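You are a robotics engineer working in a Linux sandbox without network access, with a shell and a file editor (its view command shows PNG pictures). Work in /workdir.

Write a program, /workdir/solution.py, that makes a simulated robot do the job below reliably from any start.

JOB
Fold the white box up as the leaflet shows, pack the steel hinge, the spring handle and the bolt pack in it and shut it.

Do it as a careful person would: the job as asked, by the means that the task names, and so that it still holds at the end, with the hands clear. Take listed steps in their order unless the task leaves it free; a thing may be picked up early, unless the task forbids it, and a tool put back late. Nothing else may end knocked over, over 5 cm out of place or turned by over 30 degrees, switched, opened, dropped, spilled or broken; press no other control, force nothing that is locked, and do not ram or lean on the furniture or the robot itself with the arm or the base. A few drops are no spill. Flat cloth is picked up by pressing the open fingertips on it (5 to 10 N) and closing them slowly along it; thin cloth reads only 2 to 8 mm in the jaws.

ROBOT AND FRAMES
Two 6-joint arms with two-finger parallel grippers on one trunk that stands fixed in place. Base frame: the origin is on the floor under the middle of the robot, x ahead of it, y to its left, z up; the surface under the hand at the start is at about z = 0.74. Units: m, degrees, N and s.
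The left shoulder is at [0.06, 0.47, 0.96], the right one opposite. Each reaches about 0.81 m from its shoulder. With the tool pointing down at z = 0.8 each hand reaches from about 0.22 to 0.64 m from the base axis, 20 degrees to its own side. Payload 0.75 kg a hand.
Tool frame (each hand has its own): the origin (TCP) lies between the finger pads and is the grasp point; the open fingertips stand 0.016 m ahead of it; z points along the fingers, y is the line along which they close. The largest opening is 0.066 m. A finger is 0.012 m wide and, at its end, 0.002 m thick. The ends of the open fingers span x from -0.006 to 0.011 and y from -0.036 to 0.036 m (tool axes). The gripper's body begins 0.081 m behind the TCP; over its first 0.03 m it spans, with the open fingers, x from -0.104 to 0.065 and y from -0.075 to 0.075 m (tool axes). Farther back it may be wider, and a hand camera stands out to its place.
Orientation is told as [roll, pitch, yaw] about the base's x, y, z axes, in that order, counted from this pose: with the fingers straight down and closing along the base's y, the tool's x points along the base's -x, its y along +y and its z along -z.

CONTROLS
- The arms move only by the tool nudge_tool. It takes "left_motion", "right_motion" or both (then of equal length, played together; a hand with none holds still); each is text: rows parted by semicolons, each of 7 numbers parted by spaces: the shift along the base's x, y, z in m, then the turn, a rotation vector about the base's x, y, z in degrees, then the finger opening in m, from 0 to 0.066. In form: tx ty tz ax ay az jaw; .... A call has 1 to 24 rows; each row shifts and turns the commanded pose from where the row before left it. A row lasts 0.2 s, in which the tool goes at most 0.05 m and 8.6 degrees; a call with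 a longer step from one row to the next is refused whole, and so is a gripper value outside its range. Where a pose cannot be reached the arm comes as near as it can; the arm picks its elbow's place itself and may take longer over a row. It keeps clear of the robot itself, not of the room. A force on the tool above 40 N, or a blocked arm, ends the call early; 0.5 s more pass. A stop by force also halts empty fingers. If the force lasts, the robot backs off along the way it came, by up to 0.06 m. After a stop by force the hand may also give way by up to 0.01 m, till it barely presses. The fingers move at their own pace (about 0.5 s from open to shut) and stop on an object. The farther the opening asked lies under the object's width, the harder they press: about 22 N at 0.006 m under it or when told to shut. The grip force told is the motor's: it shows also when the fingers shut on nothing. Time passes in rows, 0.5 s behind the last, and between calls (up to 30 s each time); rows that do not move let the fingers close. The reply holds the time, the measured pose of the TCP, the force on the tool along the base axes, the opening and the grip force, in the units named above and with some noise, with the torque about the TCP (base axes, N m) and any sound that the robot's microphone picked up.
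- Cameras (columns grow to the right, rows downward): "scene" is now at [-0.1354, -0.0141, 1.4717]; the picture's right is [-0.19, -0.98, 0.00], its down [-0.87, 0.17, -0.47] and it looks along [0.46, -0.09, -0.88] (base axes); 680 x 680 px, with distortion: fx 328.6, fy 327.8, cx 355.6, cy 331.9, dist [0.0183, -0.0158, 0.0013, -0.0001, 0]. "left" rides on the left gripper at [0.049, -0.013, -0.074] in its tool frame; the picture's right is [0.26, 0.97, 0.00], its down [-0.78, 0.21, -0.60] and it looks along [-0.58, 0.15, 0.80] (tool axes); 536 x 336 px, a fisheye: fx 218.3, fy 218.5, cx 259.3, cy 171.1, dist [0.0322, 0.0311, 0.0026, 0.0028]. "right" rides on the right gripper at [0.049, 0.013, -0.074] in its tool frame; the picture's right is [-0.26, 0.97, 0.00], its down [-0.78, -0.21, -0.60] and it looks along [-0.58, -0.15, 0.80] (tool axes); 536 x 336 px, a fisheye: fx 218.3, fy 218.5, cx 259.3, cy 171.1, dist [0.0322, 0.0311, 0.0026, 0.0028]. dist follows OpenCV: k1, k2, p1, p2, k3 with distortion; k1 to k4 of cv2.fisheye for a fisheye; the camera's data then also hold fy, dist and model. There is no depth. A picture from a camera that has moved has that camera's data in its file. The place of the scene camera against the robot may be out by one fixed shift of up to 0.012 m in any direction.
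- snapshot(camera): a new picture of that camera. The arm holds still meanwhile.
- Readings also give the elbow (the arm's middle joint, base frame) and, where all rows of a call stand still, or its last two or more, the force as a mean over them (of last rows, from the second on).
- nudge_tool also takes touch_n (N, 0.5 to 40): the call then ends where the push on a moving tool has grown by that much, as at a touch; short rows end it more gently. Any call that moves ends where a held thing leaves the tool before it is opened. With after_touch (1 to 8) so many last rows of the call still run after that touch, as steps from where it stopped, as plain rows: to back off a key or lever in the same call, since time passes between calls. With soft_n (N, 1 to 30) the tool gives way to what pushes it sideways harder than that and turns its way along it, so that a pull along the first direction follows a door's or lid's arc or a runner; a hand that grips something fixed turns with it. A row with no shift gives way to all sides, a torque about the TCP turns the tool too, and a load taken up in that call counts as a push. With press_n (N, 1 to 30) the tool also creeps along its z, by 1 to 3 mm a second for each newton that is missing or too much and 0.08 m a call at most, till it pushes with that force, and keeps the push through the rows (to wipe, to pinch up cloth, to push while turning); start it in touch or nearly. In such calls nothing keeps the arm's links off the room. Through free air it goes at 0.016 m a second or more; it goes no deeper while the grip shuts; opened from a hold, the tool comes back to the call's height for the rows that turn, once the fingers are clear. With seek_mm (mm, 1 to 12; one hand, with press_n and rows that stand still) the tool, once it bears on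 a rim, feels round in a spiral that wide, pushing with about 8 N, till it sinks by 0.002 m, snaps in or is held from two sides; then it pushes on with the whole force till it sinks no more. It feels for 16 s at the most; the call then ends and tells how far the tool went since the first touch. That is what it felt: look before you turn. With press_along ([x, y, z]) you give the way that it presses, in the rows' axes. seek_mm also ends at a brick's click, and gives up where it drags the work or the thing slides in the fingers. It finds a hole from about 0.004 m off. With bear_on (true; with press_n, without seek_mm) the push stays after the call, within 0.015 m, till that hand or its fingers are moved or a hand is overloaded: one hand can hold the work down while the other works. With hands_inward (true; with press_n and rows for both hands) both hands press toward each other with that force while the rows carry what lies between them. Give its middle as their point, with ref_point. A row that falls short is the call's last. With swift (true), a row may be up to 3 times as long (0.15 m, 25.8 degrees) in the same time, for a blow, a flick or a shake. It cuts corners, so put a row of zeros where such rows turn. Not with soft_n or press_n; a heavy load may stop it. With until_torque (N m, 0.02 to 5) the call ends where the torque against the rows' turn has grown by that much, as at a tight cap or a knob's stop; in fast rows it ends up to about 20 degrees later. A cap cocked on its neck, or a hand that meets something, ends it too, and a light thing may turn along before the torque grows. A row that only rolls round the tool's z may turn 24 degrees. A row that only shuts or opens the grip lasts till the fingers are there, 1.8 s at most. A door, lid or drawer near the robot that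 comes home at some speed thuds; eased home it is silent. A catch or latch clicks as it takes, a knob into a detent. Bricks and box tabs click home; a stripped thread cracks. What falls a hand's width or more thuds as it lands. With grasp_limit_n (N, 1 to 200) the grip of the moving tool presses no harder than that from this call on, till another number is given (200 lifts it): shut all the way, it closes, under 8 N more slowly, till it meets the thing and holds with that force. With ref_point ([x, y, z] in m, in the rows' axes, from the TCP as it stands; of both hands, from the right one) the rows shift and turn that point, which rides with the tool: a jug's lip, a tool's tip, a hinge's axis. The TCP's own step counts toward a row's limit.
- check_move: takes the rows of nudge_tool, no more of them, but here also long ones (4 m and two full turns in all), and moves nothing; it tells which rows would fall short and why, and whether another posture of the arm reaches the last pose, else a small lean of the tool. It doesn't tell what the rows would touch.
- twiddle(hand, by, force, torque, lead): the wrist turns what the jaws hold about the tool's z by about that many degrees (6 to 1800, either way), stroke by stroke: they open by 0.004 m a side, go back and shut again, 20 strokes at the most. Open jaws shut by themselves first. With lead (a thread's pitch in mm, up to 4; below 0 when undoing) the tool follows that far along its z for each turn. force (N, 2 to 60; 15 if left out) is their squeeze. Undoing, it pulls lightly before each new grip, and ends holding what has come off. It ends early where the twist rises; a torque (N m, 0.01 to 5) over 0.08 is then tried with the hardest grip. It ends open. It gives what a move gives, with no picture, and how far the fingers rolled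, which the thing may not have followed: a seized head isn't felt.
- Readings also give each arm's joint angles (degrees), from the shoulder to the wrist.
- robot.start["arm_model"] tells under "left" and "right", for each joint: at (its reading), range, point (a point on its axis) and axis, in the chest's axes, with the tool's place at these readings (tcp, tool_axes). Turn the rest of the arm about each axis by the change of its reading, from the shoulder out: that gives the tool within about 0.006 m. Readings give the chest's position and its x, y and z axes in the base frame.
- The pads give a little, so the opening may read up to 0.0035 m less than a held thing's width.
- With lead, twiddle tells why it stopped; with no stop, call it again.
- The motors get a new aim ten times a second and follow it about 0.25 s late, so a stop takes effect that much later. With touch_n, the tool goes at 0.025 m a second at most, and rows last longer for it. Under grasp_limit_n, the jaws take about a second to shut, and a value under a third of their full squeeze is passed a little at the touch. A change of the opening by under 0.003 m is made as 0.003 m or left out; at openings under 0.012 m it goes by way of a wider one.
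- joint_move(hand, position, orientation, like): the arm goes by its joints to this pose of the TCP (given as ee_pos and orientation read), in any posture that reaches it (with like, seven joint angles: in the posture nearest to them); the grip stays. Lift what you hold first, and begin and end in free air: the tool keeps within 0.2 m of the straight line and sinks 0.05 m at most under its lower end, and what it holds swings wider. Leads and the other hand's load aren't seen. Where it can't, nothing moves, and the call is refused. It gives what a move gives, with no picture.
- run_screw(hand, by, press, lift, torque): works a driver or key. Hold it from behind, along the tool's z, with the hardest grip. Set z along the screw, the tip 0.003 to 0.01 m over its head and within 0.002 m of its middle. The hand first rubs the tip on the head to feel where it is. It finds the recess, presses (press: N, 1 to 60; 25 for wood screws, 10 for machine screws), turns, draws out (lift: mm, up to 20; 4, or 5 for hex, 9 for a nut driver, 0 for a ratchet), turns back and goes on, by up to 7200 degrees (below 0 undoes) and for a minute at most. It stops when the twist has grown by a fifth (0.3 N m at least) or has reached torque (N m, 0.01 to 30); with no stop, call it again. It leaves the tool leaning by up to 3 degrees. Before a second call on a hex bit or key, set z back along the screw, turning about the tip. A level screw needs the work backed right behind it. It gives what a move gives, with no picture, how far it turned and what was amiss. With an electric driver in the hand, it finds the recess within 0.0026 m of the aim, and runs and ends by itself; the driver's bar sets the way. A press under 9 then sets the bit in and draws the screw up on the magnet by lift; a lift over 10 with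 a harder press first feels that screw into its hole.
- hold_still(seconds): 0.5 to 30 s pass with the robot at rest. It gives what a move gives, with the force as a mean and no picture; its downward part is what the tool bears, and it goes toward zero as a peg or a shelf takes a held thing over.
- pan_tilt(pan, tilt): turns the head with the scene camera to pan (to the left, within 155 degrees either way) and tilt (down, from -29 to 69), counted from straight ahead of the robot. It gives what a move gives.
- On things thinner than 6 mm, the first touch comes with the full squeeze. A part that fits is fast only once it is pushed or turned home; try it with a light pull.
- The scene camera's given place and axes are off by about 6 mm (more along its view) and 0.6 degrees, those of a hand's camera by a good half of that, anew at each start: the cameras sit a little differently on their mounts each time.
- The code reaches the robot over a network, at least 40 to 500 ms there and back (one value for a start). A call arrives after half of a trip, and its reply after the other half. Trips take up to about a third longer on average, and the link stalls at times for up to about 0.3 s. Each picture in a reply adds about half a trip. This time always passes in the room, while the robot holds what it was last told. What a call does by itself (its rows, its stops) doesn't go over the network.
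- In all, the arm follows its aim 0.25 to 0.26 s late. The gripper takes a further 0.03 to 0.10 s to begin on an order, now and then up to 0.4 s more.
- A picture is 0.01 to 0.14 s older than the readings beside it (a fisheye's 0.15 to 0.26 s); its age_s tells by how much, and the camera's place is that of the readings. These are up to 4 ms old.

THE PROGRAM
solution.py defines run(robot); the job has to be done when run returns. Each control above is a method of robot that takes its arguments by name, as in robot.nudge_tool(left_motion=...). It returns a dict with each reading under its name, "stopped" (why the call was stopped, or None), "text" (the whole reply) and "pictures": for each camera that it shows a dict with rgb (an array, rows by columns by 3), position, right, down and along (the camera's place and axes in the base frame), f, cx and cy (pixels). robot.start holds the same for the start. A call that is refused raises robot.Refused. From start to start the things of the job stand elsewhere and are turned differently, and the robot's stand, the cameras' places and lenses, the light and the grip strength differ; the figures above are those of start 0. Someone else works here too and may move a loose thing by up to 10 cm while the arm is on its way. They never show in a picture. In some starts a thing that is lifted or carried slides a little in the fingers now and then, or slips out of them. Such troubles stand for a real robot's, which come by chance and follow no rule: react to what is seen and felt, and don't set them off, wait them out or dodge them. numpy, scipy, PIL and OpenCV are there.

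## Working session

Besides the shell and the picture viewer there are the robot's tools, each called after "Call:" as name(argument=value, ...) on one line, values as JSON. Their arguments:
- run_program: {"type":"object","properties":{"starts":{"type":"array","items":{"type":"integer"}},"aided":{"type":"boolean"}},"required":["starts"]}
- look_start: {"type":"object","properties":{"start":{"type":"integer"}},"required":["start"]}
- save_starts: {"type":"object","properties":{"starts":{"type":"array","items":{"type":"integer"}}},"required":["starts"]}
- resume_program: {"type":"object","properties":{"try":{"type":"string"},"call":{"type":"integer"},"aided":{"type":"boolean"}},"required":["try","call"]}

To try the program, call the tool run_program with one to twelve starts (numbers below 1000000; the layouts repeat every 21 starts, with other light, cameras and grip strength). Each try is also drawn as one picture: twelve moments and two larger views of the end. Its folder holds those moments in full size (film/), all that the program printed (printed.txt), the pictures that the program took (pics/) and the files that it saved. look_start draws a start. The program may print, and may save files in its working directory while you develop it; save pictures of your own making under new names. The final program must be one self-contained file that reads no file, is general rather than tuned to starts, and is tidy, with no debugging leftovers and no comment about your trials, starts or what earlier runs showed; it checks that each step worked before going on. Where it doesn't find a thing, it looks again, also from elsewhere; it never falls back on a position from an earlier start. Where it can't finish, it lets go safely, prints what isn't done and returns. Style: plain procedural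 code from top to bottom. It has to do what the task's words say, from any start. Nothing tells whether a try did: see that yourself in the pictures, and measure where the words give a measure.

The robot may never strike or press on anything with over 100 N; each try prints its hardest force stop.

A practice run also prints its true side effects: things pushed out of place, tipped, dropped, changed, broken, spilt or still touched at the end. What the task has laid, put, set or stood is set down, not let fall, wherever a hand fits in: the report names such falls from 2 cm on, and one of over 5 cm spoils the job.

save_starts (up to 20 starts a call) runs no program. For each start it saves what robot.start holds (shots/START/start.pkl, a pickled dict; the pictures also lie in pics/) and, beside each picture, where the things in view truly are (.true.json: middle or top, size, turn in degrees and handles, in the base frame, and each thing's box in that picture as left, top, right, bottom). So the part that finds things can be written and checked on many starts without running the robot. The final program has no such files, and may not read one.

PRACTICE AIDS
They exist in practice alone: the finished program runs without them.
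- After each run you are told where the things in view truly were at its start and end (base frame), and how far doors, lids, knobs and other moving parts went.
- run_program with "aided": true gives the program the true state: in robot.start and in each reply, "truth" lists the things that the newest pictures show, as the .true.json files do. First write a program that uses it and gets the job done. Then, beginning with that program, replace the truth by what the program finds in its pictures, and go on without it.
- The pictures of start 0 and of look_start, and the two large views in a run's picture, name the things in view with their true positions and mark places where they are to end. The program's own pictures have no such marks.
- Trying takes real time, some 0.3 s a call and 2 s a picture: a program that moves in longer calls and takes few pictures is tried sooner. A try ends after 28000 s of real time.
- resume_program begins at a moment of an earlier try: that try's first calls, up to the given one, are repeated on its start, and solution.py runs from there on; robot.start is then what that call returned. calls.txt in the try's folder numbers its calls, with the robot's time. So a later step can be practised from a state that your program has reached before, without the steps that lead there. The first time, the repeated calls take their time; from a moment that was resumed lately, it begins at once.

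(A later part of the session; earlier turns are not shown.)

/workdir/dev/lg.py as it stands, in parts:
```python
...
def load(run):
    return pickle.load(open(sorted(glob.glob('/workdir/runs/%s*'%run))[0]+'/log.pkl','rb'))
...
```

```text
truly, at the start (base frame, m): white box middle [0.403, -0.241, 0.741], turned 127.0 degrees; steel hinge middle [0.481, 0.034, 0.749], turned -133.0 degrees; white box inside top [0.402, -0.242, 0.743], turned 127.0 degrees; spring handle middle [0.573, 0.019, 0.752], turned -152.0 degrees; bolt pack middle [0.631, -0.068, 0.75], turned -112.0 degrees; white box left side middle [0.471, -0.332, 0.741], turned to -0.0 degrees (shut 90.0, open 0.0); white box back wall middle [0.317, -0.306, 0.741], turned to -0.0 degrees (shut 90.0, open 0.0); white box front wall middle [0.49, -0.176, 0.741], turned to -0.0 degrees (shut 90.0, open 0.0); white box left back ear middle [0.385, -0.396, 0.741], turned to 0.0 degrees (shut 90.0, open 0.0); white box left front ear middle [0.557, -0.267, 0.741], turned to -0.0 degrees (shut 90.0, open 0.0); white box right side middle [0.335, -0.151, 0.741], turned to -0.0 degrees (shut 90.0, open 0.0); white box wall top middle [0.514, -0.158, 0.741], turned to -0.0 degrees (shut 90.0, open 0.0); leaflet middle [0.609, -0.446, 0.873], turned -142.0 degrees; white box right back ear middle [0.249, -0.215, 0.741], turned to 0.0 degrees (shut 90.0, open 0.0); white box inner wall middle [0.537, -0.141, 0.741], turned to -0.0 degrees (shut 90.0, open 0.0); white box right front ear middle [0.422, -0.086, 0.741], turned to -0.0 degrees (shut 90.0, open 0.0)
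truly, at the end (base frame, m): white box middle [0.402, 0.024, 0.741], turned 165.0 degrees; steel hinge middle [0.441, 0.042, 0.752], turned 75.0 degrees; white box wall top middle [0.422, 0.1, 0.795], turned to 83.6 degrees (shut 90.0, open 0.0); white box front wall middle [0.422, 0.103, 0.768], turned to 89.5 degrees (shut 90.0, open 0.0); white box inner wall middle [0.421, 0.096, 0.769], turned to 95.6 degrees (shut 90.0, open 0.0); white box right lid wing middle [0.321, 0.043, 0.774], turned to 87.9 degrees (shut 90.0, open 0.0); white box right side middle [0.318, 0.046, 0.768], turned to 89.2 degrees (shut 90.0, open 0.0); leaflet middle [0.609, -0.446, 0.873], turned -142.0 degrees; white box lid middle [0.401, 0.019, 0.795], turned to 89.5 degrees (shut 90.0, open 0.0); white box back wall middle [0.381, -0.055, 0.768], turned to 90.4 degrees (shut 90.0, open 0.0); white box left side middle [0.486, 0.002, 0.768], turned to 89.2 degrees (shut 90.0, open 0.0)
truly, parts that move: white box left side turns from 90 (shut) to 0 (open) degrees: -0 at the start, -0 to 137.9 on the way, 89.2 at the end; white box back wall turns from 90 (shut) to 0 (open) degrees: -0 at the start, -0.5 to 90.5 on the way, 90.4 at the end; white box front wall turns from 90 (shut) to 0 (open) degrees: -0 at the start, -0 to 90.6 on the way, 89.5 at the end; white box left back ear turns from 90 (shut) to 0 (open) degrees: 0 at the start, -6.6 to 150.4 on the way, 89.5 at the end; white box left front ear turns from 90 (shut) to 0 (open) degrees: -0 at the start, -6.7 to 146.4 on the way, 89.6 at the end; white box right side turns from 90 (shut) to 0 (open) degrees: -0 at the start, -2.2 to 140 on the way, 89.2 at the end; white box wall top turns from 90 (shut) to 0 (open) degrees: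 -0 at the start, -0 to 101.3 on the way, 83.6 at the end; white box right back ear turns from 90 (shut) to 0 (open) degrees: 0 at the start, -11.1 to 152.8 on the way, 90.3 at the end
The box is folded, packed and shut.

start 1756: the program ran to its end; ended at 926 s after 448 calls; force stops 0; side effects: none; picture: runs/098_start1756/film.png
truly, at the start (base frame, m): white box middle [0.306, -0.181, 0.741], turned 146.0 degrees; steel hinge middle [0.471, 0.1, 0.749], turned -127.0 degrees; white box inside top [0.306, -0.183, 0.743], turned 146.0 degrees; spring handle middle [0.54, -0.042, 0.752], turned -137.0 degrees; bolt pack middle [0.58, -0.179, 0.75], turned -117.0 degrees; white box inner wall middle [0.4, -0.042, 0.741], turned to -0.0 degrees (shut 90.0, open 0.0); white box right front ear middle [0.272, -0.029, 0.741], turned to -0.0 degrees (shut 90.0, open 0.0); white box wall top middle [0.383, -0.067, 0.741], turned to -0.0 degrees (shut 90.0, open 0.0); white box front wall middle [0.367, -0.091, 0.741], turned to -0.0 degrees (shut 90.0, open 0.0); leaflet middle [0.605, -0.413, 0.873], turned -136.0 degrees; white box left back ear middle [0.34, -0.334, 0.741], turned to 0.0 degrees (shut 90.0, open 0.0); white box left side middle [0.4, -0.244, 0.741], turned to -0.0 degrees (shut 90.0, open 0.0); white box right side middle [0.212, -0.118, 0.741], turned to -0.0 degrees (shut 90.0, open 0.0); white box left front ear middle [0.46, -0.155, 0.741], turned to -0.0 degrees (shut 90.0, open 0.0); white box left lid wing middle [0.272, -0.417, 0.741], turned to 0.0 degrees (shut 90.0, open 0.0); white box back wall middle [0.246, -0.271, 0.741], turned to -0.0 degrees (shut 90.0, open 0.0)
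truly, at the end (base frame, m): white box middle [0.404, 0.027, 0.741], turned 166.0 degrees; steel hinge middle [0.444, 0.044, 0.752], turned 76.0 degrees; spring handle middle [0.393, -0.005, 0.755], turned -14.0 degrees; bolt pack middle [0.378, 0.054, 0.753], turned -103.0 degrees; white box right front ear middle [0.367, 0.117, 0.768], turned to 89.6 degrees (shut 90.0, open 0.0); white box wall top middle [0.423, 0.104, 0.795], turned to 84.0 degrees (shut 90.0, open 0.0); white box front wall middle [0.424, 0.107, 0.768], turned to 89.5 degrees (shut 90.0, open 0.0); white box inner wall middle [0.422, 0.1, 0.769], turned to 95.2 degrees (shut 90.0, open 0.0); white box right lid wing middle [0.324, 0.045, 0.773], turned to 87.9 degrees (shut 90.0, open 0.0); white box right side middle [0.32, 0.048, 0.768], turned to 89.3 degrees (shut 90.0, open 0.0); leaflet middle [0.605, -0.413, 0.873], turned -136.0 degrees; white box lid middle [0.403, 0.022, 0.794], turned to 90.4 degrees (shut 90.0, open 0.0); white box left side middle [0.489, 0.007, 0.768], turned to 89.3 degrees (shut 90.0, open 0.0); white box back wall middle [0.385, -0.052, 0.768], turned to 90.0 degrees (shut 90.0, open 0.0)
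truly, parts that move: white box inner wall turns from 90 (shut) to 0 (open) degrees: -0 at the start, -0 to 104.4 on the way, 95.2 at the end; white box right front ear turns from 90 (shut) to 0 (open) degrees: -0 at the start, -10.3 to 136.4 on the way, 89.6 at the end; white box wall top turns from 90 (shut) to 0 (open) degrees: -0 at the start, -0 to 99.5 on the way, 84 at the end; white box front wall turns from 90 (shut) to 0 (open) degrees: -0 at the start, -0 to 90.6 on the way, 89.5 at the end; white box left back ear turns from 90 (shut) to 0 (open) degrees: 0 at the start, -6.7 to 151.1 on the way, 90.5 at the end; white box left side turns from 90 (shut) to 0 (open) degrees: -0 at the start, -0 to 137.9 on the way, 89.3 at the end; white box right side turns from 90 (shut) to 0 (open) degrees: -0 at the start, -6.6 to 139.6 on the way, 89.3 at the end; white box left front ear turns from 90 (shut) to 0 (open) degrees: -0 at the start, -6.8 to 146.4 on the way, 89.6 at the end
The box is folded, packed and shut.

start 1779: the program ran to its end; ended at 930 s after 430 calls; force stops 0; side effects: none; picture: runs/098_start1779/film.png
truly, at the start (base frame, m): white box middle [0.365, -0.189, 0.741], turned 171.0 degrees; steel hinge middle [0.476, 0.032, 0.749], turned -109.0 degrees; white box inside top [0.365, -0.191, 0.743], turned 171.0 degrees; spring handle middle [0.551, -0.003, 0.752], turned -130.0 degrees; bolt pack middle [0.621, -0.157, 0.75], turned -126.0 degrees; white box back wall middle [0.349, -0.296, 0.741], turned to -0.0 degrees (shut 90.0, open 0.0); white box left back ear middle [0.461, -0.313, 0.741], turned to 0.0 degrees (shut 90.0, open 0.0); white box left side middle [0.477, -0.207, 0.741], turned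 to -0.0 degrees (shut 90.0, open 0.0); white box lid middle [0.333, -0.398, 0.741], turned to 0.0 degrees (shut 90.0, open 0.0); white box left lid wing middle [0.434, -0.417, 0.741], turned to 0.0 degrees (shut 90.0, open 0.0); white box right back ear middle [0.237, -0.278, 0.741], turned to 0.0 degrees (shut 90.0, open 0.0); white box right side middle [0.254, -0.172, 0.741], turned to -0.0 degrees (shut 90.0, open 0.0); white box right lid wing middle [0.231, -0.386, 0.741], turned to 0.0 degrees (shut 90.0, open 0.0); white box right front ear middle [0.27, -0.066, 0.741], turned to -0.0 degrees (shut 90.0, open 0.0); white box inner wall middle [0.391, -0.024, 0.741], turned to -0.0 degrees (shut 90.0, open 0.0); white box front wall middle [0.382, -0.082, 0.741], turned to -0.0 degrees (shut 90.0, open 0.0)
truly, at the end (base frame, m): white box middle [0.407, 0.019, 0.741], turned 166.0 degrees; steel hinge middle [0.446, 0.038, 0.752], turned -104.0 degrees; spring handle middle [0.403, -0.016, 0.755], turned -15.0 degrees; white box right front ear middle [0.371, 0.11, 0.768], turned to 89.6 degrees (shut 90.0, open 0.0); white box wall top middle [0.426, 0.096, 0.795], turned to 86.1 degrees (shut 90.0, open 0.0); leaflet middle [0.511, -0.545, 0.873], turned -130.0 degrees; white box front wall middle [0.427, 0.099, 0.768], turned to 89.5 degrees (shut 90.0, open 0.0); white box inner wall middle [0.426, 0.092, 0.769], turned to 93.1 degrees (shut 90.0, open 0.0); white box right lid wing middle [0.327, 0.038, 0.774], turned to 87.9 degrees (shut 90.0, open 0.0); white box right side middle [0.323, 0.041, 0.768], turned to 89.2 degrees (shut 90.0, open 0.0); white box lid middle [0.406, 0.015, 0.795], turned to 89.8 degrees (shut 90.0, open 0.0); white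 box back wall middle [0.387, -0.06, 0.768], turned to 90.1 degrees (shut 90.0, open 0.0); white box left side middle [0.491, -0.002, 0.768], turned to 89.2 degrees (shut 90.0, open 0.0); white box left back ear middle [0.444, -0.071, 0.768], turned to 89.8 degrees (shut 90.0, open 0.0)
truly, parts that move: white box back wall turns from 90 (shut) to 0 (open) degrees: -0 at the start, -0.6 to 90.5 on the way, 90.1 at the end; white box left back ear turns from 90 (shut) to 0 (open) degrees: 0 at the start, -5.4 to 149.7 on the way, 89.8 at the end; white box left side turns from 90 (shut) to 0 (open) degrees: -0 at the start, -0 to 137.3 on the way, 89.2 at the end; white box lid turns from 90 (shut) to 0 (open) degrees: 0 at the start, -8 to 89.8 on the way, 89.8 at the end; white box left lid wing turns from 90 (shut) to 0 (open) degrees: 0 at the start, 0 to 112.4 on the way, 87.2 at the end; white box right back ear turns from 90 (shut) to 0 (open) degrees: 0 at the start, -14.8 to 153 on the way, 90.3 at the end; white box right side turns from 90 (shut) to 0 (open) degrees: -0 at the start, -4 to 141.8 on the way, 89.2 at the end; white box right lid wing turns from 90 (shut) to 0 (open) degrees: 0 at the start, -1.8 to 115.6 on the way, 87.9 at the end
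The box is folded, packed and shut.

start 1802: the program ran to its end; ended at 1064 s after 480 calls; force stops 0; side effects: none; picture: runs/098_start1802/film.png
truly, at the start (base frame, m): white box middle [0.395, -0.26, 0.741], turned 108.0 degrees; steel hinge middle [0.455, 0.042, 0.749], turned -127.0 degrees; white box inside top [0.393, -0.26, 0.743], turned 108.0 degrees; spring handle middle [0.555, 0.004, 0.752], turned -116.0 degrees; bolt pack middle [0.621, -0.114, 0.75], turned -130.0 degrees; leaflet middle [0.597, -0.469, 0.873], turned -141.0 degrees; white box left side middle [0.43, -0.367, 0.741], turned to -0.0 degrees (shut 90.0, open 0.0); white box right front ear middle [0.462, -0.119, 0.741], turned to -0.0 degrees (shut 90.0, open 0.0); white box right side middle [0.36, -0.152, 0.741], turned to -0.0 degrees (shut 90.0, open 0.0); white box left front ear middle [0.532, -0.334, 0.741], turned to -0.0 degrees (shut 90.0, open 0.0); white box left back ear middle [0.328, -0.401, 0.741], turned to 0.0 degrees (shut 90.0, open 0.0); white box right back ear middle [0.258, -0.186, 0.741], turned to 0.0 degrees (shut 90.0, open 0.0); white box front wall middle [0.498, -0.226, 0.741], turned to -0.0 degrees (shut 90.0, open 0.0); white box back wall middle [0.292, -0.294, 0.741], turned to -0.0 degrees (shut 90.0, open 0.0); white box wall top middle [0.526, -0.217, 0.741], turned to -0.0 degrees (shut 90.0, open 0.0); white box inner wall middle [0.554, -0.208, 0.741], turned to -0.0 degrees (shut 90.0, open 0.0)
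truly, at the end (base frame, m): white box middle [0.407, 0.027, 0.741], turned 166.0 degrees; steel hinge middle [0.447, 0.042, 0.752], turned -104.0 degrees; spring handle middle [0.407, -0.009, 0.755], turned -14.0 degrees; white box right front ear middle [0.37, 0.116, 0.768], turned to 89.6 degrees (shut 90.0, open 0.0); white box wall top middle [0.426, 0.103, 0.795], turned to 84.1 degrees (shut 90.0, open 0.0); white box front wall middle [0.427, 0.106, 0.768], turned to 89.5 degrees (shut 90.0, open 0.0); white box inner wall middle [0.425, 0.099, 0.769], turned to 95.0 degrees (shut 90.0, open 0.0); white box right lid wing middle [0.327, 0.045, 0.774], turned to 88.0 degrees (shut 90.0, open 0.0); white box right side middle [0.323, 0.047, 0.768], turned to 89.8 degrees (shut 90.0, open 0.0); leaflet middle [0.597, -0.469, 0.873], turned -141.0 degrees; white box lid middle [0.406, 0.022, 0.794], turned to 89.7 degrees (shut 90.0, open 0.0); white box left side middle [0.492, 0.006, 0.768], turned to 89.6 degrees (shut 90.0, open 0.0); white box back wall middle [0.388, -0.053, 0.768], turned to 90.5 degrees (shut 90.0, open 0.0)
truly, parts that move: white box left side turns from 90 (shut) to 0 (open) degrees: -0 at the start, -0 to 138.9 on the way, 89.6 at the end; white box right front ear turns from 90 (shut) to 0 (open) degrees: -0 at the start, -9.4 to 138 on the way, 89.6 at the end; white box right side turns from 90 (shut) to 0 (open) degrees: -0 at the start, -1.9 to 139.2 on the way, 89.8 at the end; white box left front ear turns from 90 (shut) to 0 (open) degrees: -0 at the start, -8.9 to 145.5 on the way, 89.6 at the end; white box left back ear turns from 90 (shut) to 0 (open) degrees: 0 at the start, -8.8 to 149.7 on the way, 88.8 at the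 end; white box right back ear turns from 90 (shut) to 0 (open) degrees: 0 at the start, -9.4 to 150.6 on the way, 90 at the end; white box front wall turns from 90 (shut) to 0 (open) degrees: -0 at the start, -0 to 90.5 on the way, 89.5 at the end; white box back wall turns from 90 (shut) to 0 (open) degrees: -0 at the start, -1.2 to 90.5 on the way, 90.5 at the end
The box is folded, packed and shut.

start 1825: the program ran to its end; ended at 1089 s after 478 calls; force stops 0; side effects: none; picture: runs/098_start1825/film.png
truly, at the start (base frame, m): white box middle [0.409, -0.227, 0.741], turned 124.0 degrees; steel hinge middle [0.4, 0.058, 0.749], turned -146.0 degrees; white box inside top [0.407, -0.228, 0.743], turned 124.0 degrees; spring handle middle [0.502, -0.016, 0.752], turned -120.0 degrees; bolt pack middle [0.586, -0.038, 0.75], turned -92.0 degrees; white box left back ear middle [0.381, -0.381, 0.741], turned to 0.0 degrees (shut 90.0, open 0.0); leaflet middle [0.483, -0.544, 0.873], turned -144.0 degrees; white box left side middle [0.471, -0.322, 0.741], turned to -0.0 degrees (shut 90.0, open 0.0); white box back wall middle [0.318, -0.287, 0.741], turned to -0.0 degrees (shut 90.0, open 0.0); white box left lid wing middle [0.286, -0.431, 0.741], turned to 0.0 degrees (shut 90.0, open 0.0); white box lid middle [0.232, -0.344, 0.741], turned to 0.0 degrees (shut 90.0, open 0.0); white box left front ear middle [0.561, -0.262, 0.741], turned to -0.0 degrees (shut 90.0, open 0.0); white box right front ear middle [0.436, -0.074, 0.741], turned to -0.0 degrees (shut 90.0, open 0.0); white box right side middle [0.346, -0.133, 0.741], turned to -0.0 degrees (shut 90.0, open 0.0); white box front wall middle [0.499, -0.168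, 0.741], turned to -0.0 degrees (shut 90.0, open 0.0); white box right back ear middle [0.256, -0.193, 0.741], turned to 0.0 degrees (shut 90.0, open 0.0)
truly, at the end (base frame, m): white box middle [0.405, 0.027, 0.741], turned 167.0 degrees; steel hinge middle [0.443, 0.038, 0.752], turned -103.0 degrees; spring handle middle [0.392, -0.005, 0.755], turned -13.0 degrees; bolt pack middle [0.381, 0.05, 0.753], turned -104.0 degrees; leaflet middle [0.483, -0.544, 0.873], turned -144.0 degrees; white box right front ear middle [0.366, 0.116, 0.768], turned to 89.6 degrees (shut 90.0, open 0.0); white box wall top middle [0.422, 0.103, 0.795], turned to 84.0 degrees (shut 90.0, open 0.0); white box front wall middle [0.423, 0.106, 0.768], turned to 89.5 degrees (shut 90.0, open 0.0); white box inner wall middle [0.422, 0.099, 0.769], turned to 95.2 degrees (shut 90.0, open 0.0); white box right lid wing middle [0.324, 0.044, 0.774], turned to 88.0 degrees (shut 90.0, open 0.0); white box right side middle [0.321, 0.046, 0.768], turned to 89.3 degrees (shut 90.0, open 0.0); white box lid middle [0.404, 0.022, 0.794], turned to 89.7 degrees (shut 90.0, open 0.0); white box left side middle [0.49, 0.007, 0.768], turned to 89.2 degrees (shut 90.0, open 0.0); white box back wall middle [0.387, -0.053, 0.768], turned to 90.4 degrees (shut 90.0, open 0.0)
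truly, parts that move: white box left back ear turns from 90 (shut) to 0 (open) degrees: 0 at the start, -7 to 150.8 on the way, 89.5 at the end; white box left side turns from 90 (shut) to 0 (open) degrees: -0 at the start, -0 to 138.1 on the way, 89.2 at the end; white box back wall turns from 90 (shut) to 0 (open) degrees: -0 at the start, -0.9 to 90.5 on the way, 90.4 at the end; white box left lid wing turns from 90 (shut) to 0 (open) degrees: 0 at the start, 0 to 111.7 on the way, 87.4 at the end; white box lid turns from 90 (shut) to 0 (open) degrees: 0 at the start, -0.6 to 89.7 on the way, 89.7 at the end; white box left front ear turns from 90 (shut) to 0 (open) degrees: -0 at the start, -7 to 146 on the way, 89.6 at the end; white box right front ear turns from 90 (shut) to 0 (open) degrees: -0 at the start, -8.8 to 136.9 on the way, 89.6 at the end; white box right side turns from 90 (shut) to 0 (open) degrees: -0 at the start, -6.8 to 138.9 on the way, 89.3 at the end
The box is folded, packed and shut.

start 1847: the program ran to its end; ended at 978 s after 469 calls; force stops 0; side effects: none; picture: runs/098_start1847/film.png
truly, at the start (base frame, m): white box middle [0.342, -0.239, 0.741], turned 101.0 degrees; steel hinge middle [0.485, 0.053, 0.749], turned -150.0 degrees; white box inside top [0.341, -0.239, 0.743], turned 101.0 degrees; spring handle middle [0.516, -0.016, 0.752], turned -124.0 degrees; bolt pack middle [0.573, -0.068, 0.75], turned -119.0 degrees; white box left side middle [0.364, -0.35, 0.741], turned to -0.0 degrees (shut 90.0, open 0.0); leaflet middle [0.518, -0.528, 0.873], turned -145.0 degrees; white box left front ear middle [0.47, -0.328, 0.741], turned to -0.0 degrees (shut 90.0, open 0.0); white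 box front wall middle [0.449, -0.217, 0.741], turned to -0.0 degrees (shut 90.0, open 0.0); white box left back ear middle [0.259, -0.37, 0.741], turned to 0.0 degrees (shut 90.0, open 0.0); white box wall top middle [0.478, -0.212, 0.741], turned to -0.0 degrees (shut 90.0, open 0.0); white box inner wall middle [0.507, -0.206, 0.741], turned to -0.0 degrees (shut 90.0, open 0.0); white box back wall middle [0.236, -0.26, 0.741], turned to -0.0 degrees (shut 90.0, open 0.0); white box right side middle [0.32, -0.128, 0.741], turned to -0.0 degrees (shut 90.0, open 0.0); white box right front ear middle [0.426, -0.107, 0.741], turned to -0.0 degrees (shut 90.0, open 0.0); white box left lid wing middle [0.152, -0.381, 0.741], turned to 0.0 degrees (shut 90.0, open 0.0)
truly, at the end (base frame, m): white box middle [0.392, 0.017, 0.741], turned 164.0 degrees; steel hinge middle [0.432, 0.032, 0.752], turned 73.0 degrees; white box wall top middle [0.415, 0.093, 0.795], turned to 83.2 degrees (shut 90.0, open 0.0); leaflet middle [0.518, -0.528, 0.873], turned -145.0 degrees; white box front wall middle [0.416, 0.096, 0.768], turned to 89.5 degrees (shut 90.0, open 0.0); white box inner wall middle [0.414, 0.089, 0.769], turned to 96.0 degrees (shut 90.0, open 0.0); white box right lid wing middle [0.313, 0.04, 0.774], turned to 87.9 degrees (shut 90.0, open 0.0); white box right side middle [0.309, 0.042, 0.768], turned to 89.2 degrees (shut 90.0, open 0.0); white box lid middle [0.391, 0.013, 0.794], turned to 89.8 degrees (shut 90.0, open 0.0); white box back wall middle [0.369, -0.061, 0.768], turned to 90.5 degrees (shut 90.0, open 0.0); white box left side middle [0.476, -0.007, 0.768], turned to 89.2 degrees (shut 90.0, open 0.0)
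truly, parts that move: white box left side turns from 90 (shut) to 0 (open) degrees: -0 at the start, -0 to 137.9 on the way, 89.2 at the end; white box left front ear turns from 90 (shut) to 0 (open) degrees: -0 at the start, -6.8 to 146.1 on the way, 89.6 at the end; white box front wall turns from 90 (shut) to 0 (open) degrees: -0 at the start, -0 to 90.5 on the way, 89.5 at the end; white box left back ear turns from 90 (shut) to 0 (open) degrees: 0 at the start, -6.7 to 150.4 on the way, 89.4 at the end; white box wall top turns from 90 (shut) to 0 (open) degrees: -0 at the start, -0 to 101.2 on the way, 83.2 at the end; white box inner wall turns from 90 (shut) to 0 (open) degrees: -0 at the start, -0 to 110.8 on the way, 96 at the end; white box back wall turns from 90 (shut) to 0 (open) degrees: -0 at the start, -0.7 to 90.5 on the way, 90.5 at the end; white box right side turns from 90 (shut) to 0 (open) degrees: -0 at the start, -2.6 to 139.9 on the way, 89.2 at the end
The box is folded, packed and shut.
```

```bash
cd /workdir; python3 - <<'E'
from PIL import Image,ImageDraw
import glob,json,numpy as np,os
runs=sorted(glob.glob('runs/098_*'))
W=Image.new('RGB',(6*300,4*240))
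def crop(f):
    j=json.load(open(f[:-4]+'.json')); d=np.array([0.39,0.0,0.77])-j['position']
    u=j['cx']+j['f']*d@j['right']/(d@j['along']); v=j['cy']+j['f']*d@j['down']/(d@j['along'])
    return Image.open(f).crop((int(u-55),int(v-48),int(u+65),int(v+48))).resize((300,240),Image.LANCZOS)
for i,r in enumerate(runs):
    fs=sorted(glob.glob(r+'/pics/*_scene.png')); hand=sorted(f for f in glob.glob(r+'/pics/*.png') if 'scene' not in f)[-1]
    packed=[f for f in fs if os.path.basename(f)>os.path.basename(hand)][0]
    for k,f in enumerate((packed,fs[-1])):
        im=crop(f); ImageDraw.Draw(im).text((4,4),r[14:]+' '+os.path.basename(f),fill='yellow'); W.paste(im,((i%3*2+k)*300,i//3*240))
W.save('dev/m.png')
E
ls runs/098_start1399/pics | grep png | tail -22 | tr '\n' ' '; echo; ls runs/098_start1664/pics | grep png | sed -n 12,50p | tr '\n' ' '; sed -n 34,75p runs/098_start1664/calls.txt | tr '\n' ';'
```

```text
347_scene.png 366_scene.png 367_scene.png 380_scene.png 381_scene.png 382_scene.png 387_scene.png 390_left.png 394_right.png 410_scene.png 413_left.png 428_scene.png 431_right.png 446_scene.png 447_scene.png 450_scene.png 470_scene.png 471_scene.png 473_scene.png 486_scene.png 488_scene.png 493_scene.png 
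031_right.png 035_right.png 037_scene.png 040_scene.png 044_right.png 064_scene.png 068_left.png 082_scene.png 085_left.png 104_scene.png 105_scene.png 107_scene.png 120_scene.png 121_scene.png 124_left.png 127_left.png 131_left.png 134_left.png 137_left.png 141_left.png 145_right.png 149_right.png 152_right.png 155_right.png 159_right.png 162_right.png 166_scene.png 169_scene.png 170_scene.png 172_scene.png 187_scene.png 188_scene.png 190_scene.png 207_scene.png 212_scene.png 213_scene.png 215_scene.png 222_scene.png 224_scene.png 34 47.2 s joint_move;35 47.3 s snapshot;36 52.4 s nudge_tool;37 53.5 s hold_still;38 53.6 s snapshot;39 56.3 s nudge_tool;40 59.1 s nudge_tool;41 62.0 s nudge_tool;42 63.0 s nudge_tool;43 63.8 s joint_move;44 65.3 s nudge_tool;45 66.5 s nudge_tool;46 68.9 s nudge_tool;47 70.5 s nudge_tool;48 73.3 s nudge_tool;49 75.5 s nudge_tool;50 77.9 s nudge_tool;51 78.7 s joint_move;52 81.3 s nudge_tool;53 81.4 s snapshot;54 85.9 s nudge_tool;55 86.9 s hold_still;56 87.0 s snapshot;57 89.7 s nudge_tool;58 92.5 s nudge_tool;59 94.7 s nudge_tool;60 95.8 s nudge_tool;61 97.6 s nudge_tool;62 99.2 s nudge_tool;63 100.0 s joint_move;64 103.1 s nudge_tool;65 103.9 s joint_move;66 104.7 s nudge_tool;67 104.8 s snapshot;68 109.0 s nudge_tool;69 110.0 s hold_still;70 110.1 s snapshot;71 112.8 s nudge_tool;72 115.6 s nudge_tool;73 118.8 s nudge_tool;74 119.8 s nudge_tool;75 120.6 s joint_move;
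```

View /workdir/dev/m.png

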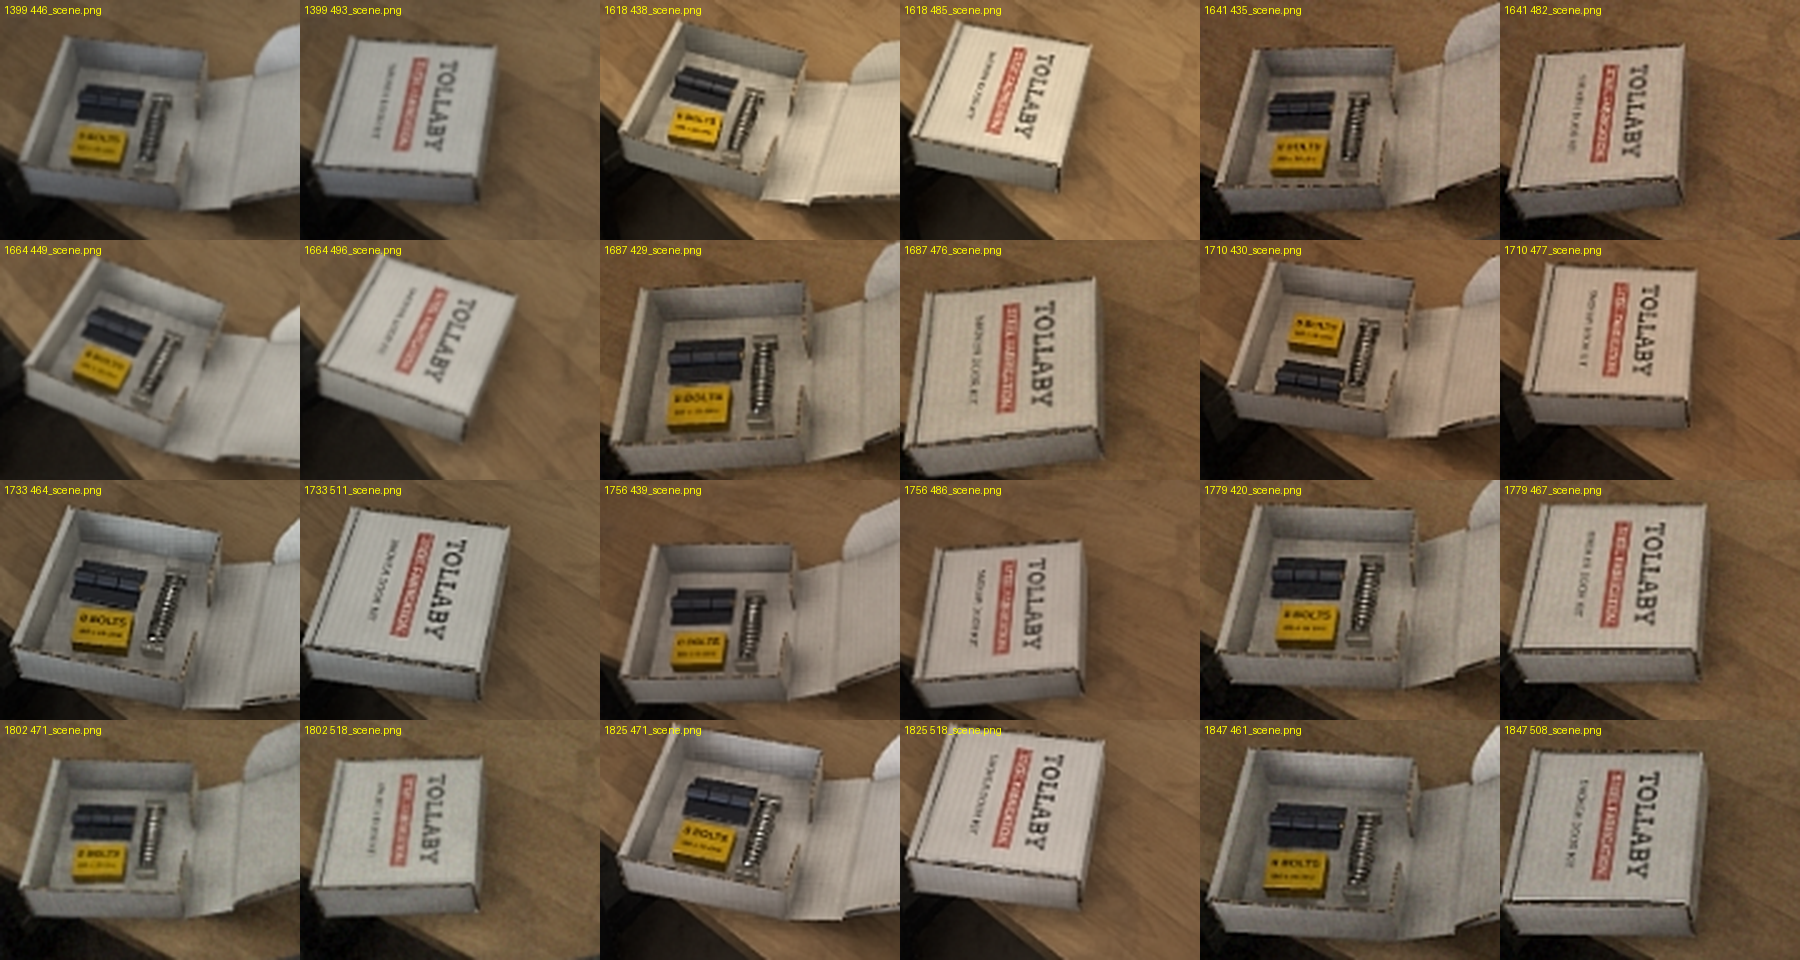

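```bash
cd /workdir; ls -la solution.py; wc -l solution.py; python3 -m py_compile solution.py && echo compiles; grep -nE "open\(|pickle|truth|imwrite|imread|np\.load|np\.save|\.save\(|dbg|debug|TODO" solution.py | head -20; echo ---; grep -nE "^(import|from) " solution.py; echo ---; grep -niE "#.*(start [0-9]|trial|batch|earlier run)" solution.py | head; echo ---; ls -dt /workdir/*/ | head -10
```

```text
-rw-r--r-- 1 agent agent 83015 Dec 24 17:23 solution.py
1869 solution.py
compiles
---
7:import re
8:from itertools import chain, product
10:import cv2
11:import numpy as np
12:from scipy.ndimage import map_coordinates
13:from scipy.optimize import least_squares
14:from scipy.spatial import cKDTree
15:from scipy.spatial.distance import cdist
16:from scipy.spatial.transform import Rotation
---
---
/workdir/__pycache__/
/workdir/runs/
/workdir/dev/
/workdir/shots/
/workdir/pics/
/workdir/start0/
```

```bash
cd /workdir; sed -n '/^def run/,$p' solution.py | head -120
```

```text
def run(robot):
    begin(robot)
    for number, (task, step) in enumerate(STEPS):
        if not carry_out(task, step):
            print('Not done:', '; '.join(task for task, _ in STEPS[number:]))
            return
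    print('The box is folded, packed and shut.')
```

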